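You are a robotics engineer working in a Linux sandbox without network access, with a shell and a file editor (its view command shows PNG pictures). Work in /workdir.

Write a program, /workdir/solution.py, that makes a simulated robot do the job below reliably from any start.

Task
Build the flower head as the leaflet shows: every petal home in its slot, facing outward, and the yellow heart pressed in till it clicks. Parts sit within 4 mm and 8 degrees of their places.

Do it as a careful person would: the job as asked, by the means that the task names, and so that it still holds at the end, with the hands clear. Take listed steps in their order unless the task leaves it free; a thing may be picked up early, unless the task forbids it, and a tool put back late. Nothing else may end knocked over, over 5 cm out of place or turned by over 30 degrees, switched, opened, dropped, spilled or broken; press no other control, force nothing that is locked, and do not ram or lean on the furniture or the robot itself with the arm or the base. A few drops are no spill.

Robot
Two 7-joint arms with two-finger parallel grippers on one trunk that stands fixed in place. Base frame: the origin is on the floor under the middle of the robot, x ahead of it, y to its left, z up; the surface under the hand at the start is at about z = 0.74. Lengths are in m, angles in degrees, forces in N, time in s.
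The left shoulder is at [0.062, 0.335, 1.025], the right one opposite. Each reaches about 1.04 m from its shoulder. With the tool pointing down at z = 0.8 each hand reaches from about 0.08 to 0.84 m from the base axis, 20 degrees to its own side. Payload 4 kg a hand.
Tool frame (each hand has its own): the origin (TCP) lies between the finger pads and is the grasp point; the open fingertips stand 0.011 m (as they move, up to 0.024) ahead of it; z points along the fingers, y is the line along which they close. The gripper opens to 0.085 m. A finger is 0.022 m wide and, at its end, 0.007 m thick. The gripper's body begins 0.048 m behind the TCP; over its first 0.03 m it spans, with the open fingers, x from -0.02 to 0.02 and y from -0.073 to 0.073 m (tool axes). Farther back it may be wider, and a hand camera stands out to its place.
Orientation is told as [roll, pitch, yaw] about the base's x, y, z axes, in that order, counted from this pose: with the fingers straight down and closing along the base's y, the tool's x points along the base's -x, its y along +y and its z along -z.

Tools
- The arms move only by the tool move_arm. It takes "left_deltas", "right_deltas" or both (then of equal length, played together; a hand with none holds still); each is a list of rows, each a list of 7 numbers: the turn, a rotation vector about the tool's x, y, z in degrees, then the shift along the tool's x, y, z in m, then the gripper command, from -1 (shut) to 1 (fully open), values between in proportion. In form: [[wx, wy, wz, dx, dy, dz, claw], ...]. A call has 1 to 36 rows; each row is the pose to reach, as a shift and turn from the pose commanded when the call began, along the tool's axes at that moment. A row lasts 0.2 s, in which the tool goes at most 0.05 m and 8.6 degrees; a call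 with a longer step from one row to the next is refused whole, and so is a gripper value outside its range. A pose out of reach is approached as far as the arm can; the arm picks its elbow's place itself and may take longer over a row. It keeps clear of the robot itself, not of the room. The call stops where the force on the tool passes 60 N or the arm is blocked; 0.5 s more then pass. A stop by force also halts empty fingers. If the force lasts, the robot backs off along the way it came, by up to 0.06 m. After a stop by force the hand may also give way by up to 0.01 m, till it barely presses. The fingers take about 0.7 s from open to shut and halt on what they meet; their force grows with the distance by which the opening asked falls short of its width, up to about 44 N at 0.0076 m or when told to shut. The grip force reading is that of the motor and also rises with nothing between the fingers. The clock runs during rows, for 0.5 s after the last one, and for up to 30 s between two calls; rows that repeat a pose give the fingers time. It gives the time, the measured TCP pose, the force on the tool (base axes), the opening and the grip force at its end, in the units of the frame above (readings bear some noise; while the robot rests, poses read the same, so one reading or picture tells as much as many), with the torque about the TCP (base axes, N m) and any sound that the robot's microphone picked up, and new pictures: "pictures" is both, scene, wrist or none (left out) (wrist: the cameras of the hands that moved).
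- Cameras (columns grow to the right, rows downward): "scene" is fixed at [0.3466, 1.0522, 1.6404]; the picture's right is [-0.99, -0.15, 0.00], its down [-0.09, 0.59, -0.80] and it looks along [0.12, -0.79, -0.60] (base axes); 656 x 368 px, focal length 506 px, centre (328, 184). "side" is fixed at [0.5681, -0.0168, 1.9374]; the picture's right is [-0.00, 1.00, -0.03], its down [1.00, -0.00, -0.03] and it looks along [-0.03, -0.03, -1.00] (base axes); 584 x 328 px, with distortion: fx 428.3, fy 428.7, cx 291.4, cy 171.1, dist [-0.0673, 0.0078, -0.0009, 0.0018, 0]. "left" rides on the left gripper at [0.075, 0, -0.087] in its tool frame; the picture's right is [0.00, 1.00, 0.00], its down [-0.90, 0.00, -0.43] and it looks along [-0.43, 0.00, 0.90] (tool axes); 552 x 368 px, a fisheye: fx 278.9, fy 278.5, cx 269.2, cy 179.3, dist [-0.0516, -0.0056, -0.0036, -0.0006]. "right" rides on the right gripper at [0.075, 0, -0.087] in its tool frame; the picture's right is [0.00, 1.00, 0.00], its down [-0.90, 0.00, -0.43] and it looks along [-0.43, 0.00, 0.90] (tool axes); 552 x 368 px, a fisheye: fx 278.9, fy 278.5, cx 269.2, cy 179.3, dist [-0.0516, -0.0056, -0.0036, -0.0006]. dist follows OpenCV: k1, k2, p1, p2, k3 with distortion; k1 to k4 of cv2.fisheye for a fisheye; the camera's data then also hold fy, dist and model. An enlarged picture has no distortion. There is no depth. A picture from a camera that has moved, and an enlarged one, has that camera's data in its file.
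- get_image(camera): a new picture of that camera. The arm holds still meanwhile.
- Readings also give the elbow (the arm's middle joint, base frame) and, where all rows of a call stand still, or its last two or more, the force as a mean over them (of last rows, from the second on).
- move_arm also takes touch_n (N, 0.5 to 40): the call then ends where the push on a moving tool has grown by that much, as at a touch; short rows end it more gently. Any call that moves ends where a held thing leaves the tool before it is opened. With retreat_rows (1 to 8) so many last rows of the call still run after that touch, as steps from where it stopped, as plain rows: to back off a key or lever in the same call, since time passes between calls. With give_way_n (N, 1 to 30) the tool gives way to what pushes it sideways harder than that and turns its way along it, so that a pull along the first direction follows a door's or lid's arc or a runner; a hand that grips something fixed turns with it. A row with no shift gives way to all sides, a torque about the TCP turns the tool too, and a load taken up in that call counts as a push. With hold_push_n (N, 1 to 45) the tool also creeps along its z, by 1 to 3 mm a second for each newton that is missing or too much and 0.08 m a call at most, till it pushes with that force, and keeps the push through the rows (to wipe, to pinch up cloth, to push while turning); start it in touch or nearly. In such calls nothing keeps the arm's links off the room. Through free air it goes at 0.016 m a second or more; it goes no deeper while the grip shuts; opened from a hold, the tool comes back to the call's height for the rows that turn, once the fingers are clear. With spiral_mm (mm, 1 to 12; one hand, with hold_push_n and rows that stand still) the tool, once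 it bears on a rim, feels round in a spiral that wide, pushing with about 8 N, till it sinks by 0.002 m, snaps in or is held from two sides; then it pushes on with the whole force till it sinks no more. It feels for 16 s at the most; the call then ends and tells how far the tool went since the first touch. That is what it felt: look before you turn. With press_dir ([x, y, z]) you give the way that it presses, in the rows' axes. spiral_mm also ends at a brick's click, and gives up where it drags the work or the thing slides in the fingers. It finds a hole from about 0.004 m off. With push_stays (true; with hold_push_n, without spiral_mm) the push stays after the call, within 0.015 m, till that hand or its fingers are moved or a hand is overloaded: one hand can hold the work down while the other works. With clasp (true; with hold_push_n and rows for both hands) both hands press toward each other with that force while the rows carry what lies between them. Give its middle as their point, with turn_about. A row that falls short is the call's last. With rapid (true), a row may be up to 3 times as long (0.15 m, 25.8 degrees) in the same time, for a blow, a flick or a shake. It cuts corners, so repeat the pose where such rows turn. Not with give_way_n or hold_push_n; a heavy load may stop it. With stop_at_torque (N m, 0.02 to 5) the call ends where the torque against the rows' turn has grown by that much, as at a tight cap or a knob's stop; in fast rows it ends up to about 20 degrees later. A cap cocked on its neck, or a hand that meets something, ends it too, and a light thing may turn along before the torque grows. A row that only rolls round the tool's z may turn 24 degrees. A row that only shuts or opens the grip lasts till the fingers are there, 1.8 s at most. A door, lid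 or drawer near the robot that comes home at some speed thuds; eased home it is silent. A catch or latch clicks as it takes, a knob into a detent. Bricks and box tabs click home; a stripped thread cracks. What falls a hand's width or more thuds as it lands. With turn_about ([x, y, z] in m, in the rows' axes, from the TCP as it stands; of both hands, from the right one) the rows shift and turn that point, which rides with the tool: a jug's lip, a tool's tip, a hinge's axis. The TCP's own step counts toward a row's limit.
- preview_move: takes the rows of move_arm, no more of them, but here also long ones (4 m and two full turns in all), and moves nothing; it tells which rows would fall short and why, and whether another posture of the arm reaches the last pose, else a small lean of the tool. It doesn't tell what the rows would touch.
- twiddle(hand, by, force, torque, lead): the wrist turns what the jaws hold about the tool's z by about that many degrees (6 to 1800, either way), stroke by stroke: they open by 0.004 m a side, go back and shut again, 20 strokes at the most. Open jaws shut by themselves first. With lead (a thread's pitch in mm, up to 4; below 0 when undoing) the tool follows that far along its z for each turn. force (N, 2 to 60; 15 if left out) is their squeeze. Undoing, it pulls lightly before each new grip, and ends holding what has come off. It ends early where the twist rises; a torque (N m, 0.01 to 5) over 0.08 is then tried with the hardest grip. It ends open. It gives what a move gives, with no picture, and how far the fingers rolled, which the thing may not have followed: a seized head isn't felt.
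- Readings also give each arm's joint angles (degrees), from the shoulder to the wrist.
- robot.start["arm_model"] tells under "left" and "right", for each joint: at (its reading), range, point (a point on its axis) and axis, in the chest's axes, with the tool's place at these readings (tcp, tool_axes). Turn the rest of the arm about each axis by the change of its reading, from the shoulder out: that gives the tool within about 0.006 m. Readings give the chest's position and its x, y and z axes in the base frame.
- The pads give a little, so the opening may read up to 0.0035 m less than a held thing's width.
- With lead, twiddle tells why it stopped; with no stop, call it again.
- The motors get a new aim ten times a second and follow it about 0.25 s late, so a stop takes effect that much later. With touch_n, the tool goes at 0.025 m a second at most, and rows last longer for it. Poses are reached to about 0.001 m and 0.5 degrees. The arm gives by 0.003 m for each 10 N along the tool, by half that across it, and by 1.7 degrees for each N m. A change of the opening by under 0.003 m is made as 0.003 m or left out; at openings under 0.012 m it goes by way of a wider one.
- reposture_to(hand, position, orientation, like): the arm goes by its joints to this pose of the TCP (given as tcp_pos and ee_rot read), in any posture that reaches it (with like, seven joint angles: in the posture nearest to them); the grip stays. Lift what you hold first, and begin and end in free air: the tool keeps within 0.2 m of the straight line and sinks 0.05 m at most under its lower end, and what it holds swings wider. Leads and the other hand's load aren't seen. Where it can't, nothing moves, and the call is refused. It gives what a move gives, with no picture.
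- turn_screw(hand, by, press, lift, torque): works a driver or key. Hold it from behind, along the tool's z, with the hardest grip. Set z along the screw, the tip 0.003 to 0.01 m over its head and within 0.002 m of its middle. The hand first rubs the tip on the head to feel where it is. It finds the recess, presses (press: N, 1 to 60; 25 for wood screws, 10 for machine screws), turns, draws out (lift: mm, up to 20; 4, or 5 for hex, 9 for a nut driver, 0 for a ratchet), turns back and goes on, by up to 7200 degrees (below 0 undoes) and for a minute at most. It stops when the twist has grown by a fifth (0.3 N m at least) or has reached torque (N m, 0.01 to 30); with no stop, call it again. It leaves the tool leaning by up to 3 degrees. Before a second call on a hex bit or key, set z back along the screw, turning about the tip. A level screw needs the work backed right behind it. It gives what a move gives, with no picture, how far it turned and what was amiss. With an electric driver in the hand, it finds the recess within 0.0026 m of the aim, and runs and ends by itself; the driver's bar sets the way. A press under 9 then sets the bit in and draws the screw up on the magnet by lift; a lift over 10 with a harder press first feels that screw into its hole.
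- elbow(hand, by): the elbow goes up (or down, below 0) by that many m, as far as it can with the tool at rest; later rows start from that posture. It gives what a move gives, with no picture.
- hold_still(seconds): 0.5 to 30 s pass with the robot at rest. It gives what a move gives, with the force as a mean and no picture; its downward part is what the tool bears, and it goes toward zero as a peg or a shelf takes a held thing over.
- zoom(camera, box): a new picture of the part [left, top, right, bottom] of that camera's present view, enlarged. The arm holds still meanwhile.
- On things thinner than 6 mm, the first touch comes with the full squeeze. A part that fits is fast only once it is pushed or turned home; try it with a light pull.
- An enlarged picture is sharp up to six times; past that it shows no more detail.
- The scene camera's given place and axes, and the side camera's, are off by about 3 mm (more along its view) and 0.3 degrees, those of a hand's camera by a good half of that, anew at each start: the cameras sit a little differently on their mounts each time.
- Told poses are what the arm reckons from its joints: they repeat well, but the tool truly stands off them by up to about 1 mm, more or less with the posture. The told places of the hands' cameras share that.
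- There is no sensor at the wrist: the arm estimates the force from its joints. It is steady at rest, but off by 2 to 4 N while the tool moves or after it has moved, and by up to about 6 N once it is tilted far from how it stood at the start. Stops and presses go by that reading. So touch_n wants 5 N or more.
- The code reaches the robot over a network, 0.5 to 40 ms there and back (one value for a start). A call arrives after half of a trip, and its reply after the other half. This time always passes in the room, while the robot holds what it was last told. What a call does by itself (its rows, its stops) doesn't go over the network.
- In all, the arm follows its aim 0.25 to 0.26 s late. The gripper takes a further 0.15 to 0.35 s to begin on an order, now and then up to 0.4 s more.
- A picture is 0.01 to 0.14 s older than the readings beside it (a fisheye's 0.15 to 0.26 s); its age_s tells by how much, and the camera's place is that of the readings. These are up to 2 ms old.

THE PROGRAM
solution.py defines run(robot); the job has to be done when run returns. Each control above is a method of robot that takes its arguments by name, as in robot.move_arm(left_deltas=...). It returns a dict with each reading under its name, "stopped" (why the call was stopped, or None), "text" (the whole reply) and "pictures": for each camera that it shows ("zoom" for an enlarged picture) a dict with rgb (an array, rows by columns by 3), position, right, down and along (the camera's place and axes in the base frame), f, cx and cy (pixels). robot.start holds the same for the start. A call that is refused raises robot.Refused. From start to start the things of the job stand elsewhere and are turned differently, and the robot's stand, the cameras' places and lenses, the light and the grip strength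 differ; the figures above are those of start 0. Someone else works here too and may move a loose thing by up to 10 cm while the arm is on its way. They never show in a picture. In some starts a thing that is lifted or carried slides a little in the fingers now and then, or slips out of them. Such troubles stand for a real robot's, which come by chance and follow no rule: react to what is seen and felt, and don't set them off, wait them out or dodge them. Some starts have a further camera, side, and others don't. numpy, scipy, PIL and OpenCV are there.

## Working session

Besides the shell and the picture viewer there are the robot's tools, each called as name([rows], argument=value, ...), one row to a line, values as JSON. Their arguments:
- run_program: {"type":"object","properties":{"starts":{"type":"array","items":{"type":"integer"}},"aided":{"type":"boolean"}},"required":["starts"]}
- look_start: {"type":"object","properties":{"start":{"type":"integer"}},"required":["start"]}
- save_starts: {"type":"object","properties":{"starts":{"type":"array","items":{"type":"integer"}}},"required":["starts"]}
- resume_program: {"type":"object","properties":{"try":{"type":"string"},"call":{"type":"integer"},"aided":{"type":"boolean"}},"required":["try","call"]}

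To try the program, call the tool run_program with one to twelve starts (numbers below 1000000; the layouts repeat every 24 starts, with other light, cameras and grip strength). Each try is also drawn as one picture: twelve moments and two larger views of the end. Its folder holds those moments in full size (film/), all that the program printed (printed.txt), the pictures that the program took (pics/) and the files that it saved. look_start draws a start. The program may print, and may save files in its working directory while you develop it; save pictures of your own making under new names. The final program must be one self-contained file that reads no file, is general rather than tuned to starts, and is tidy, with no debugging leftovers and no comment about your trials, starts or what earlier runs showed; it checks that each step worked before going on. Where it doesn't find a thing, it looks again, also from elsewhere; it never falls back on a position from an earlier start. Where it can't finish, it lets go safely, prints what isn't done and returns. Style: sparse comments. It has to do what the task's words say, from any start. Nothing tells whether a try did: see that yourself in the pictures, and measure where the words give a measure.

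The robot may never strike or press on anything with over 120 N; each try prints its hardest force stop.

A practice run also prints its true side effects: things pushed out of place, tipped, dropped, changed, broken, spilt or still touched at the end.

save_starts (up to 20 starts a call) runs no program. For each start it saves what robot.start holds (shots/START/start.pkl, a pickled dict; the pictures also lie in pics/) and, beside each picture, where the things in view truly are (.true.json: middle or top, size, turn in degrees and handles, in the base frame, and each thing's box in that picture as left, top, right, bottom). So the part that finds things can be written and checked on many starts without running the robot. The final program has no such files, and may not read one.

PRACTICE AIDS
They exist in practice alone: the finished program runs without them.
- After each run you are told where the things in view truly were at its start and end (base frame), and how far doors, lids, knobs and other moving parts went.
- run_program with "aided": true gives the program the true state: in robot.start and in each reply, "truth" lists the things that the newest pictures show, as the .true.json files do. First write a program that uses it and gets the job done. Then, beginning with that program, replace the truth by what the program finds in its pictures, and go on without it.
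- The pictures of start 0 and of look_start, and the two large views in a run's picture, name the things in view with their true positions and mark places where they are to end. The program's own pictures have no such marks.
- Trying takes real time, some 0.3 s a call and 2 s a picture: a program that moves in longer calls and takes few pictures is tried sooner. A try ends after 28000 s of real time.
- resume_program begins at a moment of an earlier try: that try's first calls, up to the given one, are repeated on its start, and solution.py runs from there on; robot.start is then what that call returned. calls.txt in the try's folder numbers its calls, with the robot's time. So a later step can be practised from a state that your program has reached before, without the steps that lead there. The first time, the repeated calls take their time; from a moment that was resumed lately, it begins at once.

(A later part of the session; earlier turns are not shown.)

```bash
cd /workdir; cat src/e_plans.py
```

```text
# ---------------------------------------------------------------- planning

HOVER, LOOK_BACK, CARRY_Z = 0.08, 0.055, 0.885
EASY_COST, GOOD_COST = 4, 7
DIRECT_LEANS = range(-10, 51, 10)
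APPROACH = [np.array([0, 0, -back]) for back in (0, 0.008, 0.018, 0.03, 0.045)]
HOLDS = {  # width, its slack, half sizes of the face, depth of the grip (all mm), cost
    "block": (12.8, 3, (2, 9), 0, 0), "head": (42, 4, (0, 10), 6, 0),
    "tang": (5.5, 2.5, (4, 8), 0, 3), "blade": (3.5, 2.7, (6, 8), 6, 4), "tip": (0,)}
SKEWS = (((0, 0),), ((4, 0), (-4, 0), (8, 0), (-8, 0)),  # roll and twist of the tool, in tiers
         ((15, 0), (-15, 0), (28, 0), (-28, 0), (0, 20), (0, -20)))
TIPS = ((0, 0), *product((15, 30, 45, 52), (0, 180)), (60, 180),  # of a part that is let go
        *product((45, 55, 65), (40, -40, 60, -60, 80, -80)))


@dataclass(eq=False)
class Grip:
    """A direction from which to take a part, with the shifts of the tool that suit it."""
    hold: str
    lean: float
    skew: float
    taken: np.ndarray  # the tool in the part's frame before the fingers shut
    settled: np.ndarray  # and once they have squared the part up
    offsets: np.ndarray
    costs: np.ndarray

    @property
    def width(self):
        return HOLDS[self.hold][0] * MM

    @property
    def release(self):
        return round(self.width + {"block": 0.0042, "blade": 0.02}.get(self.hold, 0.007), 4)

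    @property
    def retreat(self):
        """How far the fingers back off; a blade that is let go first falls on one of them."""
        return 0.06 if self.hold == "blade" else 0.03

    def fixed(self, settled):
        return replace(self, settled=settled, offsets=np.zeros((1, 3)), costs=np.zeros(1))


@cache
def hold_frame(kind, hold):
    """The middle between the faces that the pads take; y runs across them."""
    if hold == "blade":
        inner, tip = table_of(BLADE_RIBS[kind])[-2:]
        x, _, z = tip - inner
        return shift(*tip) @ turn("YZ", np.degrees(np.arctan2(x, z)), 90) @ shift(z=-0.012)
    height, quarter = {"block": (10, 0), "head": (32, 0), "tang": (-6, 90)}[hold]
    return shift(z=height * MM) @ turn("z", quarter)


def grip_frame(kind, hold, lean, spin, flip, roll, twist):
    return (hold_frame(kind, hold) @ turn("ZY", spin, -lean) @ DOWN @ turn("XZ", roll, twist + flip)
            @ shift(z=HOLDS[hold][3] * MM - FINGERTIP))


@cache
def make_grip(kind, hold, lean, spin, flip, roll, twist):
    width, _, (half_x, half_z), _, cost = HOLDS[hold]
    taken = grip_frame(kind, hold, lean, spin, flip, roll, twist)
    settled = grip_frame(kind, hold, lean, 0, flip, 0, 0)
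    offsets = grid(np.arange(-9, 9.1, 1.5), [0], np.arange(-3, 7.6, 1.5)).reshape(-1, 3) * MM
    face = grid(np.linspace(-half_x, half_x, 3), [0], np.linspace(-half_z, half_z, 10))
    face = apply(hold_frame(kind, hold), face.reshape(-1, 3) * MM)
    cloud = SHAPES[kind].cloud if kind == HEART else np.r_[SHAPES[kind].cloud, SHAPES[kind].neck]
    x, y = cloud[:, 0] / MM, np.abs(cloud[:, 1]) / MM
    untouched = cloud[{"block": (x > 3.2) & (y > 5.5), "head": y < 0, "tang": x > 3.2,
                       "blade": norm(cloud - face.mean(0), axis=1) > 0.022}[hold]]
    local = apply(inv(settled), face) - offsets[:, None]
    inside = np.minimum(0.011 - np.abs(local[..., 0]), FINGERTIP - local[..., 2])
    cover = np.clip(inside / (2.5 * MM), 0, 1).mean(1)
    room = np.minimum(gaps(settled, width * MM, untouched, offsets),
                      swept_gaps(taken, (width + 12) * MM, untouched, offsets, APPROACH))
    skew = abs(roll) + abs(twist)
    wanted = 0.5 if kind == SMALL else 0.62  # the inner ring has no room for a deep grip
    shallow = np.maximum(0, 4.5 - offsets[:, 2] / MM) * (abs(lean) > DIRECT_LEANS[-1])
    costs = (cost + skew / 6 + 0.5 * tightness(room, 0) + 6 * np.maximum(0, wanted - cover)
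             + np.abs(offsets[:, 0]) * 20 * (1 + 5 * (hold in ("head", "blade"))) + shallow / 6)
    good = np.isfinite(costs) & (cover > (0.9 if hold == "blade" else 0.28))
    return Grip(hold, lean, skew, taken, settled, offsets[good], costs[good])


def grips_for(part, direct, skews):
    """The grips open to a part as it lies; direct ones also let it be seated at once."""
    erect = part.kind == HEART and abs(part.pose[2, 2]) >= ERECT
    holds = ["head" if part.kind == HEART else "block"]
    if not (direct or part.sunk or part.kind == HEART):
        holds += ["tang"] + ["blade"] * (skews is SKEWS[0])
    leans = DIRECT_LEANS if direct else range(-180, 180, 15)
    spins = range(0, 360, 30) if erect else [0]
    flips = [0] if direct else [0, 180]
    for *key, skew in product(holds, leans, spins, flips, skews):
        if tilt(part.pose @ grip_frame(part.kind, *key, *skew)) < 66:
            grip = make_grip(part.kind, *key, *skew)
            if len(grip.offsets):
                yield grip


@cache
def tipped(kind, angle, way):
    """The step from a part's lying pose to one that is tipped about its lowest point."""
    lying, cloud = turn("y", LYING_PITCH[kind]), SHAPES[kind].cloud
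    attitude = turn("ZYZ", way, -angle, -way) @ lying
    pivot = shift(*cloud[apply(attitude, cloud)[:, 2].argmin()])
    return pivot @ inv(lying) @ attitude @ inv(pivot)


@dataclass
class Taking:
    arm: Arm
    part: Thing
    grip: Grip
    opening: float
    costs: np.ndarray  # for each of the grip's offsets
    way_in: list  # shifts along the base's axes, from the hover down to the place to look from
    way_out: list
    direct: bool = True
    push: np.ndarray = None  # the fingers' way, where they only push the part

    @property
    def cost(self):
        return self.costs.min()

    @property
    def offset(self):
        return shift(*self.grip.offsets[self.costs.argmin()])

    @property
    def tool(self):
        return self.part.pose @ self.grip.taken @ self.offset


def area(pose):
    return "area", *np.round(pose[:2, 3] / 0.06)


def slant(pose):
    return "slant", *np.round(pose[2, :3], 2)


def waypoints(corners):
    """Points along a way with these corners."""
    return np.linspace(corners[:-1], corners[1:], 8).reshape(-1, 3)


def contacts(tree, points, reach=0.0025):
    """The share of the points that touch the tree's."""
    return np.isfinite(tree.query(points, distance_upper_bound=reach)[0]).mean(-1)


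def cheapest(*takings):
    return min((t for t in takings if t and t.cost < np.inf), key=lambda t: t.cost, default=None)


class Planner:
    """Chooses hand, grip and destination in a given world."""

    def __init__(self, world, arms, failures=(), bold=False):
        self.world, self.arms, self.failures, self.bold = world, arms, failures, bold
        self.fixed = world.fixed_cloud()
        self.flower = np.concatenate([t.cloud for t in (world.hub, *world.seated.values())])
        self.spots = {}

    def cloud(self, without):
        loose = [] if self.bold else [t.cloud for t in self.world.loose if t is not without]
        return np.concatenate([self.fixed, self.flower, *loose])

    def later(self, part):
        """The planner for the time when only one seat is left for that part."""
        world = copy(self.world)
        world.loose = [t for t in world.loose if t.kind > part.kind]
        world.seated = {(kind, index): world.seated_part(kind, index)
                        for kind in range(part.kind + 1) for index in range(RINGS[kind][0])}
        del world.seated[part.kind, (self.world.free_seats(part.kind) or [0])[0]]
        return Planner(world, self.arms)

    def takings(self, part, grips):
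        cloud = self.cloud(part)
        cloud = cloud[norm(cloud - part.middle, axis=1) < 0.55]
        neighbours = [t.cloud for t in self.world.loose
                      if t is not part and norm(t.middle - part.middle) < 0.2]
        trees = cKDTree(self.flower), cKDTree(np.concatenate([np.zeros((1, 3)), *neighbours]))
        body = (part.cloud[part.shape.cloud[:, 2] > 0] if part.sunk else part.cloud)[::2]
        for grip in grips:
            tool = part.pose @ grip.taken
            back, free = -tool[:3, 2], UP * (0.022 if part.sunk else 0.008)
            for detour in (0, 0.06, 0.12):
                corner = back * max(LOOK_BACK, detour)
                way_in = [corner + UP * max(0, CARRY_Z - tool[2, 3] - corner[2]), corner,
                          back * LOOK_BACK]
                corner = free + back * detour
                way_out = [free, corner, corner + UP * max(0.02, CARRY_Z - tool[2, 3] - corner[2])]
                costs = {arm: arm.reach(moved(tool, way_in[0]), tool, moved(tool, way_out[2]),
                                        care=PLANNING)[0] for arm in self.arms}
                if min(costs.values()) == np.inf:
                    break
                inward, outward = waypoints(way_in), waypoints(way_out)
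                if (gaps(tool, 0.06, cloud, inward @ tool[:3, :3]).min() < 0.006
                        or gaps(tool, grip.width, cloud, outward @ tool[:3, :3]).min() < 0.002):
                    continue
                caught, covered = (contacts(tree, body + outward[:, None]).max() for tree in trees)
                if caught <= 1.5 * contacts(trees[0], body):
                    opening, fit_costs = self.opening(grip, tool, cloud)
                    for arm, cost in costs.items():
                        cost += 2.5 * (covered > 0) + self.setbacks(arm, part, grip)
                        total = fit_costs + cost
                        if total.min() < np.inf:
                            yield Taking(arm, part, grip, opening, total, way_in, way_out)
                    break

    def way_inland(self, taking):
        """The way out, bent so that the part isn't lifted high over the table's edge."""
        tool, (free, corner, top) = taking.tool, taking.way_out
        held = replace(taking.part, pose=tool @ inv(taking.grip.settled @ taking.offset))
        middle, cloud, ways = held.middle + corner, self.cloud(taking.part), []
        for rise, length in product((0.02, 0.035, 0.055, 0.08), (0.05, 0.09, 0.13)):
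            low = corner + UP * min(rise, top[2] - corner[2])
            for step in circle(length, 0, 12):
                gain = self.world.brink(middle) - self.world.brink(middle + step)
                ways.append((gain - 0.3 * rise - 0.2 * length, [low, low + step, top + step]))
        tree = cKDTree(cloud)
        for merit, way in sorted(ways, key=lambda entry: -entry[0]):
            steps = waypoints(way)
            if (merit > 0.01
                    and not contacts(tree, held.cloud[::2] + steps[:, None], 0.012).any()
                    and gaps(tool, taking.grip.width, cloud, steps @ tool[:3, :3]).min() > 0.007
                    and taking.arm.reach(moved(tool, taking.way_in[0]), tool,
                                         *(moved(tool, step) for step in way),
                                         care=PLANNING)[0] < np.inf):
                return [free, corner, *way]
        return taking.way_out

    def setbacks(self, arm, part, grip):
        return sum(1 + (failed.arm is arm) + (failed.grip is grip)
                   for failed in self.failures if failed.grip.hold == grip.hold
                   and norm(failed.part.middle - part.middle) < 0.03)

    def opening(self, grip, tool, cloud):
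        """The opening with which to come in, and the cost for each of the grip's offsets."""
        shut = np.minimum(floor_gaps(self.world, tool, grip.width, grip.offsets),
                          gaps(tool, grip.width, cloud, grip.offsets))
        choices = []
        askew = grip.skew > 10 or grip.hold == "blade"
        for spare, cost in [(0.024, 0)] if askew else ((0.016, 0), (0.008, 0.7)):
            width = grip.width + spare
            room = np.minimum.reduce([shut, swept_gaps(tool, width, cloud, grip.offsets, APPROACH),
                                      floor_gaps(self.world, tool, width, grip.offsets)])
            choices.append((width, tightness(room) + grip.costs + cost + (tilt(tool) / 55) ** 2))
        return min(choices, key=lambda choice: choice[1].min())

    def placing_costs(self, arm, grip, pose, cloud):
        """The cost of lowering the part to that pose, letting go and backing off."""
        tool = pose @ grip.settled
        cost, _ = arm.reach(raised(tool, HOVER), tool, raised(backed(tool, grip.retreat), 0.06),
                            care=RUNNING if arm.held else PLANNING)
        if cost == np.inf or tilt(tool) > (75 if arm.held else 66):
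            return np.full(len(grip.offsets), np.inf)
        rises = np.outer((0.012, 0.03, 0.055, HOVER), tool[2, :3])
        backs = np.outer((0, 0.27, 0.6, 1), -grip.retreat * UP)
        room = np.minimum.reduce([
            swept_gaps(tool, grip.width, cloud, grip.offsets, rises),
            swept_gaps(tool, grip.release, cloud, grip.offsets, backs),
            floor_gaps(self.world, tool, grip.release, grip.offsets)])
        return cost + tightness(room, -MM if arm.held else MM) + (tilt(tool) / 35) ** 2

    def best_seat(self, arm, part, grip, costs):
        """Costs over the offsets, and the index and spin, of the seat that suits the grip best."""
        cloud, best = self.cloud(part), (np.full(len(costs), np.inf), None, None)
        cloud = cloud[(norm(cloud - self.world.hub.middle, axis=1) < 0.5) & (cloud[:, 2] > 0.8)]
        spins = range(0, 360, 24) if part.kind == HEART else [0]
        options = []
        for index, spin in product(self.world.free_seats(part.kind), spins):
            pose = self.world.seat_pose(part.kind, index) @ turn("z", spin)
            tried = self.world.attempts[part.kind, index] / 2
            options.append((arm.reach(pose @ grip.settled)[0] + tried, tried, index, spin, pose))
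        for cost, tried, index, spin, pose in sorted(options, key=lambda option: option[0])[:4]:
            if cost < np.inf:
                total = costs + tried + self.placing_costs(arm, grip, pose, cloud)
                if total.min() < best[0].min():
                    best = total, index, spin
        return best

    def direct_plan(self, part, tiers=2):
        def bound(taking):
            return taking.cost + (taking.grip.lean / 35) ** 2

        best = None
        for skews in SKEWS[:tiers]:
            for taking in sorted(self.takings(part, grips_for(part, True, skews)), key=bound):
                if best and bound(taking) > best.cost - 0.2:
                    break
                taking.costs = self.best_seat(taking.arm, part, taking.grip, taking.costs)[0]
                best = cheapest(best, taking)
            if best and best.cost < EASY_COST:
                break
        return best

    def free_spots(self, part):
        """Places on the board where the part can lie, best those from which it can be seated."""
        if part in self.spots:
            return self.spots[part]
        world, shape = self.world, part.shape
        rest = shift(z=BOARD_Z) @ resting(part.kind, turn("y", LYING_PITCH[part.kind]))
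        body = thin(apply(rest, shape.cloud) * [1, 1, 0], 0.008)
        handle = apply(rest, [[0, 0, 0.03 if part.kind == HEART else 0.008]]) * [1, 1, 0]
        others = [t.cloud for t in world.loose if t is not part]
        flat = cKDTree(thin(np.concatenate([self.fixed, *others]) * [1, 1, 0], 3 * MM))
        places = apply(world.board, grid(*(np.arange(0.03 - half, half - 0.02, 0.015)
                                           for half in BOARD_HALF), [0]).reshape(-1, 3))[:, :2]
        places = places[norm(places - world.hub.pose[:2, 3], axis=1) > 0.165]
        options = np.c_[np.repeat(places, 12, 0), np.tile(np.arange(12) * 30, len(places))]
        room = flat.query(placed(options, handle))[0][:, 0] - 0.014
        options, room = options[room > 0.006], room[room > 0.006]
        room = np.minimum(room, flat.query(placed(options, body))[0].min(1))
        wrists = placed(options, np.array([[0.16, 0, 0]]))[:, 0]
        spans = np.min([norm((wrists - arm.shoulder)[:, :2], axis=1) for arm in self.arms], 0)
        from_hub = norm(placed(options, handle)[:, 0, :2] - world.hub.pose[:2, 3], axis=1)
        merit = (np.minimum(room, 0.016) * 120 - np.abs(spans - 0.42) * 5
                 - np.maximum(0, 0.2 - from_hub) * 30 + 3 * np.minimum(0, room - 0.003) / MM)
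        later, found = self.later(part), []
        for _ in range(30):
            if sum(cost < 10 for cost, _ in found) >= 7 or not len(merit) or merit.max() < -8:
                break
            x, y, bearing = options[merit.argmax()]
            pose = shift(x, y) @ turn("z", bearing) @ rest
            plan = later.direct_plan(Thing(part.kind, pose), 1)
            found.append(((plan.cost if plan else 12) - merit.max() + 2, pose))
            merit[(norm(options[:, :2] - [x, y], axis=1) < 0.06)
                  & (np.cos(np.radians(options[:, 2] - bearing)) > 0.6)] = -np.inf
        self.spots[part] = sorted(found, key=lambda spot: spot[0])[:12]
        return self.spots[part]

    def best_spot(self, arm, part, grip, costs):
        """Costs over the offsets, the pose to let go in and the pose in which it will lie."""
        cloud, best = self.cloud(part), (np.full(len(costs), np.inf), None, None)
        for (angle, way), (spot_cost, rest) in product(TIPS, self.free_spots(part)):
            pose = rest @ tipped(part.kind, angle, way)
            lean = tilt(pose @ grip.settled)
            rolls = grip.hold == "blade" and way % 180 > 0  # over, while its tip lies on a finger
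            extra = (spot_cost + angle / 15 + (max(0, angle - 45) / 8) ** 2 + 4 * rolls
                     + self.world.attempts[area(rest)] + self.world.attempts[slant(pose)])
            if lean > 75 or costs.min() + extra + (lean / 35) ** 2 >= best[0].min():
                continue
            drop = BOARD_Z + MM - apply(pose, part.shape.cloud)[:, 2].min()
            floor = floor_gaps(self.world, pose @ grip.settled, grip.release, grip.offsets)
            pose = raised(pose, np.clip(4 * MM - floor[costs.argmin()], drop, drop + 0.015))
            total = costs + extra + self.placing_costs(arm, grip, pose, cloud)
            if total.min() < best[0].min():
                best = total, pose, rest
        return best

    def staging_plan(self, part):
        def bound(taking):
            lying = turn("y", LYING_PITCH[part.kind]) @ taking.grip.settled
            return taking.cost + max(0, tilt(lying) - 30) / 15

        best = None
        for skews in SKEWS[:3 - part.sunk]:
            takings = sorted(self.takings(part, grips_for(part, False, skews)), key=bound)
            for n, taking in enumerate(takings[:60]):
                if best and (n > 3 and best.cost < 10 or taking.cost > best.cost - 2):
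                    break
                taking.costs = self.best_spot(taking.arm, part, taking.grip, taking.costs)[0]
                taking.direct = False
                best = cheapest(best, taking)
            if best and best.cost < 2 * GOOD_COST:
                break
        return best

    def shifts(self, part, cloud):
        """Shifts that are open to a lying part, each with a cost that is low if it can be taken."""
        world, body, ways = self.world, thin(part.cloud, 4 * MM), []
        trees = cKDTree(cloud), cKDTree(self.flower)
        handy = world.hub.middle[:2] + [[0, 0.27], [0, -0.27]]
        for way in np.r_[circle(0.02, 0, 12), circle(0.05, 0, 12)]:
            swept = body + np.linspace(0, way, 8)[:, None]
            rubs, pushes = (contacts(tree, swept) for tree in trees)
            off_board = world.off_board(swept).max(1)
            if pushes.max() <= pushes[0] and off_board[-1] < max(off_board[0], 0) + 0.005:
                distance = norm((part.middle + way)[:2] - handy, axis=1).min()
                ways.append((200 * rubs[1:].mean() + 100 * distance, way))
        alone = Planner(world, self.arms, bold=True)
        for cost, way in sorted(ways, key=lambda entry: entry[0])[:10]:
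            there = replace(part, pose=moved(part.pose, way))
            taking = cheapest(*alone.takings(there, grips_for(there, False, SKEWS[0])))
            yield cost + (taking.cost if taking else 20), way

    def stances(self, part, way):
        """Places for the shut fingertips behind the part, as grips."""
        outward, bearing = (np.degrees(np.arctan2(y, x))
                            for x, y, _ in (part.middle - self.world.hub.middle, way))
        for share, lean, spin in product((0.6, 0, 1), (0, 25, 50), (0, 180)):
            spot = apply(part.pose, share * part.shape.middle)
            tool = (shift(*spot) @ turn("ZYZ", outward, lean, bearing - outward + spin) @ DOWN
                    @ shift(z=-FINGERTIP))
            backs = np.outer(np.arange(-0.02, 0.09, 0.002), -unit(way)) @ tool[:3, :3]
            tool = raised(tool, 3 * MM - floor_gaps(self.world, tool, 0, backs).min())
            clear = swept_gaps(tool, 0, part.cloud, backs[10:], APPROACH) > 4 * MM
            if clear.any() and not clear[0]:
                taken = inv(part.pose) @ tool @ shift(*backs[10 + clear.argmax()])
                costs = np.array([abs(share - 0.6) * 8])
                yield Grip("tip", 0, 0, taken, taken, np.zeros((1, 3)), costs)

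    def pushing_plan(self, part):
        """Pushes a part that no grip suits to a better place."""
        if part.sunk or self.world.attempts["pushes"] > 14:
            return None
        cloud, plans = self.cloud(part), []
        for cost, way in self.shifts(part, cloud):
            push = way + 0.006 * unit(way)
            for taking in self.takings(part, self.stances(part, way)):
                tool = taking.tool
                if (gaps(tool, 0, cloud, np.linspace(0, push, 8) @ tool[:3, :3]).min() > 2 * MM
                        and taking.arm.reach(tool, raised(moved(tool, push), 0.03))[0] < np.inf):
                    plans.append(replace(taking, costs=taking.costs + cost, push=push))
        return cheapest(*plans)

    def clearing_plan(self):
        """Moves a later part away from where the flower's spread would shut it in."""
        for part in self.world.loose:
            reach = norm(part.cloud[:, :2] - self.world.hub.pose[:2, 3], axis=1).min()
            if part.kind > LARGE and not part.cleared and reach < 0.19:
                plan = self.later(part).direct_plan(part)
                part.cleared = bool(plan) and plan.cost < GOOD_COST
                plan = not part.cleared and (self.staging_plan(part) or self.pushing_plan(part))
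                if plan:
                    return plan
        return None

    def next_plan(self, kind):
        if kind == LARGE and (plan := self.clearing_plan()):
            return plan
        parts = sorted((t for t in self.world.loose if t.kind == kind), key=lambda t: t.sunk)
        best = None
        for part in parts:
            best = cheapest(best, self.direct_plan(part))
            if best and best.cost < EASY_COST:
                break
        if best and best.cost < GOOD_COST:
            return best
        return (cheapest(best, *map(self.staging_plan, parts))
                or cheapest(*map(self.pushing_plan, parts)))
```

```bash
cd /workdir; cat src/c_world.py; cat src/d_arms.py
```

```text
# ---------------------------------------------------------------- finding things

BOARD_HALF = np.array([0.1825, 0.4425])
STAND_HEIGHT, BRINK = 0.0165, 0.14
STANDS = np.array([  # on the board, from its middle (mm): petals' stands, then the heart's
    *product((-112, 1, 114), (324, 418)), (114, 230), *product((26, 126), (-179, -268, -357)),
    *product((-61,), (-191, -271, -351)), (-136, -231), (-136, -311), (-100, 204)]) * MM
STAND_KINDS = np.repeat((LARGE, MEDIUM, SMALL, HEART), [ring[0] for ring in RINGS]).tolist()
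LEAFLET_HALF_WIDTH, LEAFLET_LENGTH, LEAFLET_LEAN = 0.21, 0.308, 30
LEAFLET_DRAWINGS = (("green", 152, 210, 32), ("petal", 50, 205, 36), ("petal", -50, 205, 38),
                    ("petal", -151, 205, 38), ("petal", 151, 68, 35), ("petal", 26, 85, 48),
                    ("petal", -126, 72, 47))
AREA_X, AREA_Y = (0.17, 1.0), (-0.7, 0.7)
ERECT = 0.9  # least upward or downward part of the axis of a heart that counts as standing


def agreement(views, images, points, least=1):
    """The mean of the images at these points, over the views that see them."""
    total, count = np.zeros((2, *points.shape[:-1]), np.float32)
    for view, image in zip(views, images):
        pixels = view.project(points)
        seen = sample(view.clear, pixels)
        total += seen * sample(image, pixels)
        count += seen
    return total / np.maximum(count, least)


def climb(score, start, steps, rounds=4):
    """Grid search round the best so far, with ever finer steps."""
    best = np.array(start, float)
    pattern = grid(*[np.arange(-2, 3)] * len(best)).reshape(-1, len(best))
    for n in range(rounds):
        options = best + pattern * steps / 2 ** n
        scores = score(options)
        best = options[scores.argmax()]
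    return best, scores.max()


def placed(options, points):
    """The points, for each option of x, y and bearing in degrees."""
    angle = np.radians(options[:, 2:])
    x, y, z = points.T
    return np.stack([options[:, :1] + x * np.cos(angle) - y * np.sin(angle),
                     options[:, 1:2] + x * np.sin(angle) + y * np.cos(angle), z + 0 * angle], -1)


def probe_score(views, probes, options):
    return sum(weight * agreement(views, [v.masks[colour] for v in views],
                                  placed(options, points)).mean(1)
               for colour, points, weight in probes)


def find_board(views):
    plane = grid(np.arange(*AREA_X, 0.005), np.arange(*AREA_Y, 0.005), [BOARD_Z])[:, :, 0]
    wood = agreement(views, [v.masks["wood"] - 0.5 * v.masks["grey"] for v in views], plane)
    share = uniform_filter(wood, tuple((BOARD_HALF / 0.0025).astype(int)), mode="constant")
    if share.max() < 0.3:
        return None
    probes = []
    for margin, weight in ((-6, 1), (-2, 1), (2, -1), (6, -1)):
        corners = rectangle(*(BOARD_HALF + margin * MM), BOARD_Z)
        probes.append(("wood", np.linspace(corners, np.roll(corners, 1, 0), 30).reshape(-1, 3),
                       weight))
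    start = [*plane.reshape(-1, 3)[share.argmax(), :2], 0]
    (x, y, bearing), _ = climb(lambda o: probe_score(views, probes, o), start, (0.005, 0.005, 2))
    return shift(x, y, BOARD_Z) @ turn("z", bearing)


def find_leaflet(views, board):
    """The frame of the sheet behind the board: y along its lower edge, z up its face."""
    sheet = shift(z=TABLE_Z) @ turn("y", LEAFLET_LEAN)
    probes, blank = [], []
    for colour, y, z, radius in LEAFLET_DRAWINGS:
        ring = [(circle(r, 0, 8)[:, ::-1] + [0, y, z]) * MM for r in (radius - 9, radius + 16)]
        probes.append((colour, apply(sheet, ring[0]), 1 / 7))
        blank.append(apply(sheet, ring[1]))
    probes.append(("grey", np.concatenate(blank), 1))
    options = grid(board[0, 3] + np.arange(0.17, 0.35, 0.015),
                   board[1, 3] + np.arange(-0.24, 0.25, 0.02), np.arange(-24, 25, 6)).reshape(-1, 3)
    starts = options[np.argsort(-probe_score(views, probes, options))[:3]]
    (x, y, bearing), score = max((climb(lambda o: probe_score(views, probes, o), start,
                                        (0.008, 0.008, 3), 3) for start in starts),
                                 key=lambda found: found[1])
    return shift(x, y) @ turn("z", bearing) @ sheet if score > 1.1 else None


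def resting(kind, attitude):
    """The part in that attitude with its lowest point at height 0 and its middle at x = y = 0."""
    shape = SHAPES[kind]
    x, y, _ = apply(attitude, shape.middle)
    return shift(-x, -y, -apply(attitude, shape.cloud)[:, 2].min()) @ attitude


def attitudes(kind, unusual):
    lying = LYING_PITCH[kind]
    if kind == HEART:
        return [turn("y", pitch) for pitch in ((30, 55, 105, 135, 180) if unusual else (0, lying))]
    if not unusual:
        return [turn("y", pitch) for pitch in (2.5, *range(lying + 17, 10, -17))]
    return [turn("XY", roll, pitch) for roll in (-70, -35, 0, 35, 70)
            for pitch in range(0, 360, 30 if abs(roll) < 50 else 60)]


def best_views(views, point, things=()):
    """The views that see the point: first near and steep ones, with no thing in the way."""
    def rank(view):
        covered = sample(view.cover(things), view.project(point))
        return norm(view.eye - point) / unit(view.eye - point)[2] ** 2 * (1 + 3 * covered)

    return sorted((view for view in views if view.sees(point)), key=rank)[:7]


def paleness(thing, views):
    ratios = []
    for view in views:
        area = cv2.erode(view.draw(thing), np.ones((3, 3))) & view.clear & view.masks["petal"]
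        red, green, blue = view.picture["rgb"][area > 0].T.astype(float)
        ratios.append((green + blue) / (2 * red + 1))
    ratios = np.concatenate(ratios)
    return np.median(ratios) if len(ratios) else 0.0


class World:
    """What is known of the table: fixed things, the hub, seated parts and loose parts."""

    def __init__(self):
        self.board = self.leaflet = self.hub = None
        self.seated, self.loose = {}, []
        self.attempts = Counter()  # for each seat and each place on the board
        room = grid(*(np.arange(*span, 0.02) for span in ((0.2, 1), (-0.8, 0.8), (0.86, 1.01))))
        self.clutter = room[room[..., 2] < 0.87 + (room[..., 0] - 0.62).clip(0)]

    @property
    def things(self):
        return [self.hub, *self.seated.values(), *self.loose] if self.hub else []

    def others(self, thing):
        return [other for other in self.things if other is not thing]

    def seat_pose(self, kind, index):
        return self.hub.pose @ seat(kind, index)

    def seated_part(self, kind, index):
        return Thing(kind, self.seat_pose(kind, index) @ turn("y", SEATED_PITCH[kind]), sunk=True)

    def free_seats(self, kind):
        return [index for index in range(RINGS[kind][0]) if (kind, index) not in self.seated]

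    def missing(self):
        counts = Counter(thing.kind for thing in self.things)
        return [kind for kind, ring in enumerate(RINGS) if counts[kind] < ring[0]]

    def off_board(self, points):
        """How far the points lie beyond the board's edge; negative on the board."""
        return (np.abs(apply(inv(self.board), points)[..., :2]) - BOARD_HALF).max(-1)

    def brink(self, points):
        """How far the points lie in the strip along the board's front, where the table ends."""
        return np.maximum(0, BRINK - BOARD_HALF[0] - apply(inv(self.board), points)[..., 0])

    def floor(self, points):
        return np.where(self.off_board(points) < 2 * MM, BOARD_Z, TABLE_Z)

    def stand_places(self):
        return apply(self.board, np.c_[STANDS, np.full(len(STANDS), STAND_HEIGHT)])

    def fixed_cloud(self):
        if self.board is None:
            return self.clutter
        stand = skin(np.array([rectangle(half, half * 0.66, z)[[0, 1, 2, 3, 0]] for half, z in (
            (0.016, 0), (0.016, STAND_HEIGHT), (0, STAND_HEIGHT))]), 3 * MM)
        ring = skin(np.array([circle(radius, z) for radius, z in (
            (0.0145, 0), (0.0145, STAND_HEIGHT), (0, STAND_HEIGHT))]), 3 * MM)
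        pieces = [(ring if n == len(STANDS) else stand) + [x, y, 0]
                  for n, (x, y) in enumerate(STANDS, 1)]
        corners = rectangle(*BOARD_HALF, 0)
        pieces.append(np.linspace(corners, np.roll(corners, 1, 0), 200).reshape(-1, 3))
        pieces = [apply(self.board, np.concatenate(pieces)), self.clutter]
        if self.leaflet is not None:
            half = LEAFLET_HALF_WIDTH + 0.012
            face = grid([-0.008], np.arange(-half, half + MM, 0.012),
                        np.linspace(0.01, LEAFLET_LENGTH + 0.012, 28)).reshape(-1, 3)
            face = apply(self.leaflet, face)
            sides = [face[rows] * [1, 1, share] + UP * TABLE_Z * (1 - share)
                     for rows in (slice(28), slice(-28, None)) for share in np.arange(0, 1, 0.06)]
            pieces += [face, *sides]
        return np.concatenate(pieces)

    def hide_leaflet(self, views):
        if self.leaflet is None:
            return
        face = grid([0], np.linspace(-1, 1, 9) * (LEAFLET_HALF_WIDTH - 0.01),
                    np.linspace(0.015, LEAFLET_LENGTH, 7))[0]
        for view in views:
            mask, points = np.zeros(view.size, np.uint8), apply(self.leaflet, face)
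            ahead = (points - view.eye) @ view.camera[:3, 2] > 0.02
            pixels = view.project(points)
            for i, j in product(range(8), range(6)):
                if ahead[i:i + 2, j:j + 2].all():
                    fill(mask, pixels[i:i + 2, j:j + 2].reshape(4, 2))
            view.clear &= 1 - mask

    def place_hub(self, pose):
        for thing in self.seated.values():
            thing.pose = pose @ inv(self.hub.pose) @ thing.pose
        self.hub.pose = pose

    def match_hub(self, views, others, leeway, reaches, **options):
        """The hub's pose by its slots and by the petals that were seated last, and its merit."""
        hub, seated = replace(self.hub), list(self.seated.values())
        riders = [thing for thing in seated if thing.kind < HEART][-7:]
        match = fit(hub, views, [*seated, *others], leeway, reaches, riders=riders, **options)
        return hub.pose, match

    def fit_hub(self, views, others=(), mount=None):
        """Refines the hub's pose; False, with nothing changed, where it isn't there."""
        pose, match = self.match_hub(views, others, (5, 5, 0.3, 0.1, 0.1, 2), (5, 3, 2, 1, 1),
                                     mount=mount)
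        if match.support > 0.55:
            self.place_hub(pose)
        return match.support > 0.55

    def hub_seeds(self, views):
        """Likely places of the hub: by its green or, once petals hide that, by their middle."""
        top, blur = RINGS[SMALL][2] + BOARD_Z, 4 if self.seated else 12
        masks = [view.masks["green"] for view in views]
        if not self.free_seats(MEDIUM):
            top, blur = top + 0.03, 20
            masks = [view.masks["green"] | view.masks["petal"] for view in views]
        plane = grid(np.arange(*AREA_X, 0.003), np.arange(*AREA_Y, 0.003), [top])[:, :, 0]
        field = cv2.GaussianBlur(agreement(views, masks, plane, min(2, len(views))), (0, 0), blur)
        field *= self.off_board(plane) < 0.02
        for _ in range(3):
            seed = plane.reshape(-1, 3)[field.argmax()]
            field[norm(plane - seed, axis=2) < 0.03] = 0
            yield seed

    def find_hub(self, views):
        probes = []
        for kind in (LARGE, MEDIUM, SMALL, HEART):
            free = [seat(kind, index) for index in self.free_seats(kind)]
            if free:
                rims = [apply(pose, circle(9.5 * MM, BOARD_Z, 4) @ turn("z", 45)[:3, :3])
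                        for pose in free]
                slots = [apply(pose, [[0, y * MM, BOARD_Z] for y in (-4, 0, 4)]) for pose in free]
                probes += [("green", np.concatenate(slots), -1), ("green", np.concatenate(rims), 1),
                           ("petal", np.concatenate(slots), -1)]
        for (kind, index), thing in self.seated.items():
            probes += [(colour, apply(seat(kind, index), points[::3]) + UP * BOARD_Z, weight / 3)
                       for colour, points, weight in thing.shape.probes]
        probes = [(colour, np.concatenate([p for c, p, w in probes if (c, w) == (colour, weight)]),
                   weight * sum((c, w) == (colour, weight) for c, _, w in probes))
                  for colour, weight in dict.fromkeys((c, w) for c, _, w in probes)]
        found = []
        for seed in self.hub_seeds(views):
            near = [view for view in views if view.sees(seed)]
            near = sorted(near, key=lambda view: -unit(view.eye - seed)[2])[:3]
            if not near:
                break
            steps = np.arange(-0.012, 0.0121, 0.004)
            options = grid(seed[0] + steps, seed[1] + steps, np.arange(0, 360, 4)).reshape(-1, 3)
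            for start in options[np.argsort(-probe_score(near, probes, options))[:3]]:
                found.append(climb(lambda o: probe_score(near, probes, o), start,
                                   (0.002, 0.002, 2), 2))
        before = self.hub
        for (x, y, bearing), _ in sorted(found, key=lambda entry: -entry[1])[:3]:
            self.hub = self.hub or Thing(HUB, np.eye(4))
            was = self.hub.pose
            self.place_hub(shift(x, y, BOARD_Z) @ turn("z", bearing))
            if self.fit_hub(best_views(views, self.hub.middle)):
                return True
            self.place_hub(was)
        self.hub = before
        return False

    def evidence(self, views, colour, known, kinds):
        """1 where the colour shows unexplained, 0.5 where a known thing may hide it.

        Where only one kind is sought, its shade also counts on top of the rings under it."""
        images = []
        for view in views:
            hidden = grow(view.cover([t for t in known if t.kind != HUB]), 1)
            if len(kinds) == 1:
                others = [t for t in known if t.kind >= kinds[0] or t in self.loose]
                hidden &= grow(view.cover(others), 1) | (view.shades != kinds[0])
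            shown = view.masks[colour].astype(np.float32)
            shown[(view.draw(self.hub) > 0) & (shown == 0)] = 0.3
            images.append(np.where(hidden, np.float32(0.5), shown))
        return images

    def guesses(self, views, seed, kinds, known, unusual):
        """The likeliest poses of a part whose middle lies near the seed."""
        step = np.array([3, 3, 4]) * MM
        base = float(self.floor(seed))
        levels = [base] if seed[2] < BOARD_Z + 0.075 else np.arange(-0.045, 0, 0.012) + seed[2]
        low = np.r_[seed[:2] - 36 * step[:2], levels[0] - 2 * step[2]]
        space = low + grid(np.arange(73), np.arange(73), np.arange(40)) * step
        strides = np.array([73 * 40, 40, 1])
        colours = {colour for kind in kinds for colour, _, _ in SHAPES[kind].probes}
        fields = {colour: agreement(views, self.evidence(views, colour, known, kinds), space)
                  for colour in colours}
< truncated lines 302-314 >
...)))
                for n in peaks[np.argsort(-best[peaks])[:2]]:
                    x, y = seed[:2] + (nudges[scores[n].argmax()] * step)[:2]
                    found.append((best[n], Thing(kind, shift(x, y) @ turn("z", 15 * n) @ pose)))
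        return [thing for _, thing in sorted(found, key=lambda entry: -entry[0])]

    def in_slot(self, thing):
        slots = [self.seat_pose(thing.kind, index)[:3, 3] for index in self.free_seats(thing.kind)]
        gap = norm(np.array([*self.stand_places(), *slots]) - thing.pose[:3, 3], axis=1).min()
        return thing.pose[2, 2] > 0.95 and gap < 0.012

    def fit_part(self, thing, views, others, reaches, leeway=(10, 10, 6, 15, 15, 15)):
        """Refines a part's pose and tells how well the pictures bear it out, from 0 to 1."""
        thing.sunk = thing.sunk or self.in_slot(thing)
        match = fit(thing, views, others, leeway, reaches)
        x, y, z = thing.pose[:3, 2]
        if thing.kind == HEART and abs(z) < ERECT:
            thing.pose = shift(*thing.pose[:3, 3]) @ turn(
                "ZY", *np.degrees([np.arctan2(y, x), np.arccos(z)]))
        if match.count < 20 or min(thing.pose[2, 3], thing.middle[2] + 0.01) < TABLE_Z - 3 * MM:
            return 0.0
        return match.support * filled(thing, views, others) ** 2

    def identify(self, views, seed, kinds, known):
        near = [t for t in known if norm(t.middle - seed) < 0.25]
        views = best_views(views, seed, near)[:4]
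        best, best_score = None, 0.45
        for unusual in (False, True) if views else ():
            for thing in self.guesses(views, seed, kinds, near, unusual)[:8]:
                score = self.fit_part(thing, views, near, (9, 7, 5, 3, 2, 2))
                lift = thing.cloud[:, 2].min() - TABLE_Z
                if self.off_board(thing.middle) > 0.06 and lift > 0.015:
                    continue  # nothing there for it to lie on
                if score > best_score and thing.kind != HEART:
                    pale = paleness(thing, views)
                    score *= 1 - 0.4 * ((pale > PALENESS[1]) != (thing.kind == SMALL))
                if score > best_score:
                    best, best_score = thing, score
                if best_score > 0.85:
                    return best
            if best_score > 0.7:
                break
        return best

    def find_parts(self, views):
        """Lists the loose parts anew; returns the places of unexplained colour near the board."""
        self.loose, unexplained = [], []
        for kind, place in zip(STAND_KINDS, self.stand_places()):
            pose = moved(self.board @ turn("ZY", -90, 2.5), place - self.board[:3, 3])
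            thing = Thing(kind, pose, True)
            near = best_views(views, thing.middle)
            if near and filled(thing, near, self.things) > 0.6 and self.fit_part(
                    thing, near, self.things, (5, 3, 2, 2), (4, 4, 2, 3, 3, 3)) > 0.6:
                self.loose.append(thing)
        step = 0.005
        space = grid(np.arange(*AREA_X, step), np.arange(*AREA_Y, step),
                     np.arange(0.757, 0.93, 0.014))
        from_hub = norm(space[..., :2] - self.hub.pose[:2, 3], axis=-1)
        usable = (space[..., 2] < 0.835) | (from_hub < 0.15)
        pixels = [np.rint(view.project(space[usable])).astype(np.int16) for view in views]
        seen = np.array([sample(view.clear, at) for view, at in zip(views, pixels)])
        for kinds in ([HEART], [LARGE, MEDIUM, SMALL], [MEDIUM], [SMALL]):
            colour, tried = SHAPES[kinds[0]].probes[0][0], np.zeros(space.shape[:2], bool)
            for _ in range(40):
                if len(kinds) == 1 and kinds[0] not in self.missing():
                    break
                images = self.evidence(views, colour, self.things, kinds)
                values = np.array([sample(image, at) for image, at in zip(images, pixels)]) * seen
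                fresh = (values == 1).sum(0)
                field = np.zeros(usable.shape, np.float32)
                field[usable] = fresh * (fresh >= 2) * (values.sum(0) >= 0.62 * seen.sum(0)) * (
                    ((values == 0) & seen).sum(0) <= 0.2 * seen.sum(0))
                depth = distance_transform_edt(field.max(2) > 0) * ~tried
                if depth.max() * step < 0.011:
                    break
                depth += cv2.GaussianBlur(depth, (0, 0), 2)
                i, j = np.unravel_index(np.argmax(depth * ~tried), depth.shape)
                column = field[max(i - 3, 0):i + 4, max(j - 3, 0):j + 4].sum((0, 1))
                seed = space[i, j, column.argmax()]
                tried |= norm(space[:, :, 0, :2] - seed[:2], axis=2) < 0.02
                thing = self.identify(views, seed, kinds, self.things)
                if thing:
                    self.loose.append(thing)
                else:
                    unexplained.append((seed, kinds))
        for thing in list(self.loose):
            near = best_views(views, thing.middle)
            if self.fit_part(thing, near, self.others(thing), (3, 2, 2)) < 0.4:
                self.loose.remove(thing)
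                unexplained.append((thing.middle, [thing.kind]))
        self.settle_board()
        return sorted(((place, kinds) for place, kinds in unexplained
                       if self.off_board(place) < (0.1 if place[2] < BOARD_Z + 0.04 else 0)),
                      key=lambda entry: max(0, self.off_board(entry[0])))

    def settle_board(self):
        """Standing petals show more exactly than the board's edges where the stands are."""
        feet = np.array([t.pose[:3, 3] for t in self.loose if t.sunk and t.kind != HEART])
        if len(feet) < 4:
            return
        for _ in range(2):
            stands = self.stand_places()
            misses = feet - stands[norm(feet[:, None] - stands, axis=2).argmin(1)]
            arms = np.cross(UP, feet - misses - self.board[:3, 3])
            rows = np.c_[np.tile(np.eye(2), (len(feet), 1)), arms[:, :2].ravel()]
            x, y, angle = np.linalg.solve(rows.T @ rows + 0.01 * np.eye(3),
                                          rows.T @ misses[:, :2].ravel())
            self.board = moved(self.board, (x, y, 0), angle * UP)

    def find_clutter(self, views, spared):
        """Other things on the table; seen from one side, they may seem to reach over parts."""
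        space = grid(np.arange(AREA_X[0], 1.1, 0.01), np.arange(-0.85, 0.75, 0.01),
                     np.arange(0.775, 1.04, 0.012))
        images = [grow(view.masks["petal"] | view.masks["green"], 2)
                  & (1 - grow(view.cover(self.things), 5)) for view in views]
        solid = agreement(views, images, space, 3) > 0.85
        solid = np.maximum.accumulate(solid[..., ::-1], 2)[..., ::-1]
        for part in self.loose:
            solid &= norm((space - part.middle)[..., :2], axis=-1) >= spared
        self.clutter = space[solid]


# ---------------------------------------------------------------- arms

UPPER_ARM, FOREARM, HAND = 0.4208, 0.3143, 0.3095
JOINT_LOW = np.array([-175, -126, -175, 2, -175, -117, -175.0])
JOINT_HIGH = np.array([175, 126, 175, 145, 175, 117, 175.0])
DOWN = turn("y", 180)
CAMERA = shift(0.075, 0, -0.087) @ turn("YZ", -25.42, 90)
PLANNING, RUNNING = 1.2, 0.5  # how much margin is asked of a posture
OPEN, FINGERTIP = 0.085, 0.0235
HAND_BALLS = np.array([[0, 0, -0.015, 0.05], [0, 0, -0.07, 0.075], [0.08, 0, -0.1, 0.03],
                       [0.012, 0, -0.15, 0.07], [0, 0, -0.21, 0.05], [0, 0, -0.26, 0.05]])
POSTS = np.array([[x, y, z, 0.05]
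                  for x, y, top in ((0.06, 0.33, 1), (0.06, -0.33, 1), (-0.03, 0, 2))
                  for z in np.arange(0.72, top, 0.05)])


def zyz(axes):
    return np.degrees(np.c_[np.arctan2(axes[:, 1, 2], axes[:, 0, 2]),
                            np.arccos(np.clip(axes[:, 2, 2], -1, 1)),
                            np.arctan2(axes[:, 2, 1], -axes[:, 2, 0])])


def ball_gap(a, b):
    return (norm(a[:, None, :3] - b[:, :3], axis=2) - a[:, 3:] - b[:, 3]).min()


class Arm:
    """Kinematics and present state of one arm."""

    def __init__(self, name, start):
        self.name, self.side = name, 1 if name == "left" else -1
        self.shoulder = np.array([0.06, 0.33 * self.side, 1.025])
        self.signs = np.array([-self.side, 1, self.side, 1, self.side, 1, self.side])
        self.lens, self.mount = start["pictures"][name], np.eye(4)
        self.read(start)
        self.aim, self.opening = self.tool, OPEN
        self.held = self.grip = None

    def read(self, reply):
        keys = "tcp_pos", "ee_rot", "joint angles", "grip_width", "gripper_force"
        position, angles, joints, self.width, self.squeeze = (
            reply[f"{self.name}_{key}"] for key in keys)
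        self.tool = shift(*position) @ turn("xyz", *angles) @ DOWN
        self.joints = np.array(joints)

    def forward(self, joints):
        """The tool's pose, and balls (x, y, z, radius) round the links and the hand."""
        angles = joints * self.signs
        upper = turn("ZYZ", *angles[:3])
        fore = upper @ turn("y", angles[3])
        tool = fore @ turn("ZYZ", *angles[4:6], angles[6] + 180)
        elbow = self.shoulder + UPPER_ARM * upper[:3, 2]
        wrist = elbow + FOREARM * fore[:3, 2]
        tool[:3, 3] = wrist + HAND * tool[:3, 2]
        links = np.r_[np.linspace(self.shoulder, elbow, 8)[3:-1], np.linspace(elbow, wrist, 7)]
        return tool, np.r_[np.c_[links, np.full(len(links), 0.058)],
                           np.c_[apply(tool, HAND_BALLS[:, :3]), HAND_BALLS[:, 3]]]

    def postures(self, tool, care):
        """Joint angles all round the elbow's circle, each with a cost; None out of reach."""
        wrist = tool[:3, 3] - HAND * tool[:3, 2]
        span = norm(wrist - self.shoulder)
        if not 0.26 < span < UPPER_ARM + FOREARM - 0.012 * care:
            return None
        axis = (wrist - self.shoulder) / span
        along = (span ** 2 + UPPER_ARM ** 2 - FOREARM ** 2) / (2 * span)
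        up = unit(UP - axis * axis[2])
        swivel = np.radians(np.arange(-70, 71, 7))[:, None]
        upper = along * axis + np.sqrt(UPPER_ARM ** 2 - along ** 2) * (
            np.cos(swivel) * up + np.sin(swivel) * np.cross(up, axis))
        upper, fore = upper / UPPER_ARM, (span * axis - upper) / FOREARM
        hinge = unit(np.cross(upper, fore))
        first = zyz(np.stack([np.cross(hinge, upper), hinge, upper], 2))
        last = zyz(np.stack([np.cross(hinge, fore), hinge, fore], 1) @ tool[:3, :3] * [-1, -1, 1])
        bend = np.degrees(np.arccos((upper * fore).sum(1)))
        joints = np.concatenate([np.c_[shoulder, bend, last]
                                 for shoulder in (first, first * [1, -1, 1] + [180, 0, 180])])
        joints = (joints * self.signs + 180) % 360 - 180
        margin = np.minimum(joints - JOINT_LOW, JOINT_HIGH - joints)
        cost = ((np.maximum(0, 22 - margin) ** 2).sum(1) / 150 + np.tile(swivel[:, 0], 2) ** 2 / 2
                + np.maximum(0, 18 - np.abs(joints[:, [1, 5]])).sum(1) / 12
                + (np.abs(joints[:, [0, 2, 4]] / 130) ** 4).sum(1) + 0.3 * (joints[:, 1] < 0)
                + np.maximum(0, span - 0.7) * 40)
        return joints, np.where(margin.min(1) < 6 * care, np.inf, cost)

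    def nearest(self, tool, joints):
        """The posture for that pose that lies nearest to those joint angles."""
        options = self.postures(tool, RUNNING)
        if options is None or options[1].min() == np.inf:
            return None
        return options[0][np.argmin(options[1] + np.abs(options[0] - joints).max(1) / 10)]

    def body(self, joints):
        """Balls round the arm and what it holds."""
        tool, balls = self.forward(joints)
        if self.held is None:
            return balls
        middle = apply(tool @ inv(self.grip.settled), self.held.shape.middle)
        return np.r_[balls, [[*middle, 0.055]]]

    def reach(self, *tools, care=RUNNING):
        """Cost and joint angles of the posture at the first pose that serves all the poses."""
        options = [self.postures(tool, care) for tool in tools]
        if any(option is None for option in options):
            return np.inf, None
        joints = options[0][0]
        costs = np.max([np.where(np.abs(q - joints).max(1) < 50 + 10 / care, c, np.inf)
                        for q, c in options], 0)
        costs += 4 * max(0, -self.side * tools[0][1, 3] - 0.12)
        trunk = np.r_[POSTS, [[*self.shoulder * [1, -1, 1], 0.09]]]
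        for best in np.argsort(costs + np.abs(joints - self.joints)[:, :6].max(1) / 300)[:5:2]:
            if costs[best] < np.inf and all(
                    ball_gap(self.forward(q[best])[1], trunk) > 0.015 + 0.02 * care
                    for q, _ in options):
                return costs[best], joints[best]
        return np.inf, None


def gaps(tool, opening, cloud, offsets=np.zeros((1, 3)), enough=0.008):
    """The room between gripper and points, for each shift of the tool along its own axes."""
    centres, halves, axes = gripper_boxes(opening)
    low, high = offsets.min(0), offsets.max(0)
    local = (cloud - tool[:3, 3]) @ tool[:3, :3]
    local = local[((local > low - [0.06, 0.095, 0.36] - enough)
                   & (local < high + [0.105, 0.095, 0.025] + enough)).all(1)]
    room = np.full(len(offsets), enough)
    for centre, half, frame in zip(centres, halves, axes) if len(local) else ():
        points, shifts = (local - centre) @ frame, offsets @ frame
        points = points[((points > shifts.min(0) - half - enough)
                         & (points < shifts.max(0) + half + enough)).all(1)]
        if len(points):
            outside = np.maximum.reduce([np.abs(points[:, k] - shifts[:, k:k + 1]) - half[k]
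                                         for k in range(3)])
            room = np.minimum(room, outside.min(1))
    return room


def swept_gaps(tool, opening, cloud, offsets, way):
    """The least room along a way of further shifts."""
    return np.min([gaps(tool, opening, cloud, offsets + step) for step in way], 0)


def floor_gaps(world, tool, opening, offsets):
    corners = box_points(opening, 2).reshape(-1, 3)
    points = apply(tool, corners + offsets[:, None])
    return (points[..., 2] - world.floor(points)).min(1)


def tightness(room, least=1 * MM):
    lack = np.maximum(0, least + 3.5 * MM - room)
    return np.where(room < least, np.inf, (lack / (2.5 * MM)) ** 2)


def tilt(tool):
    return np.degrees(np.arccos(np.clip(-tool[2, 2], -1, 1)))


def raised(tool, height):
    return moved(tool, height * UP)


def backed(tool, distance):
    return tool @ shift(z=-distance)


def facing(target, bearing, elevation, distance, off_axis, spin=0):
    """The tool pose whose camera sees the target from there, off_axis degrees below its axis."""
    line = shift(*target) @ turn("ZYZ", bearing, 90 - elevation, spin) @ shift(z=distance)
    return line @ turn("y", -off_axis) @ DOWN @ turn("z", 180) @ shift(*-CAMERA[:3, 3])
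```

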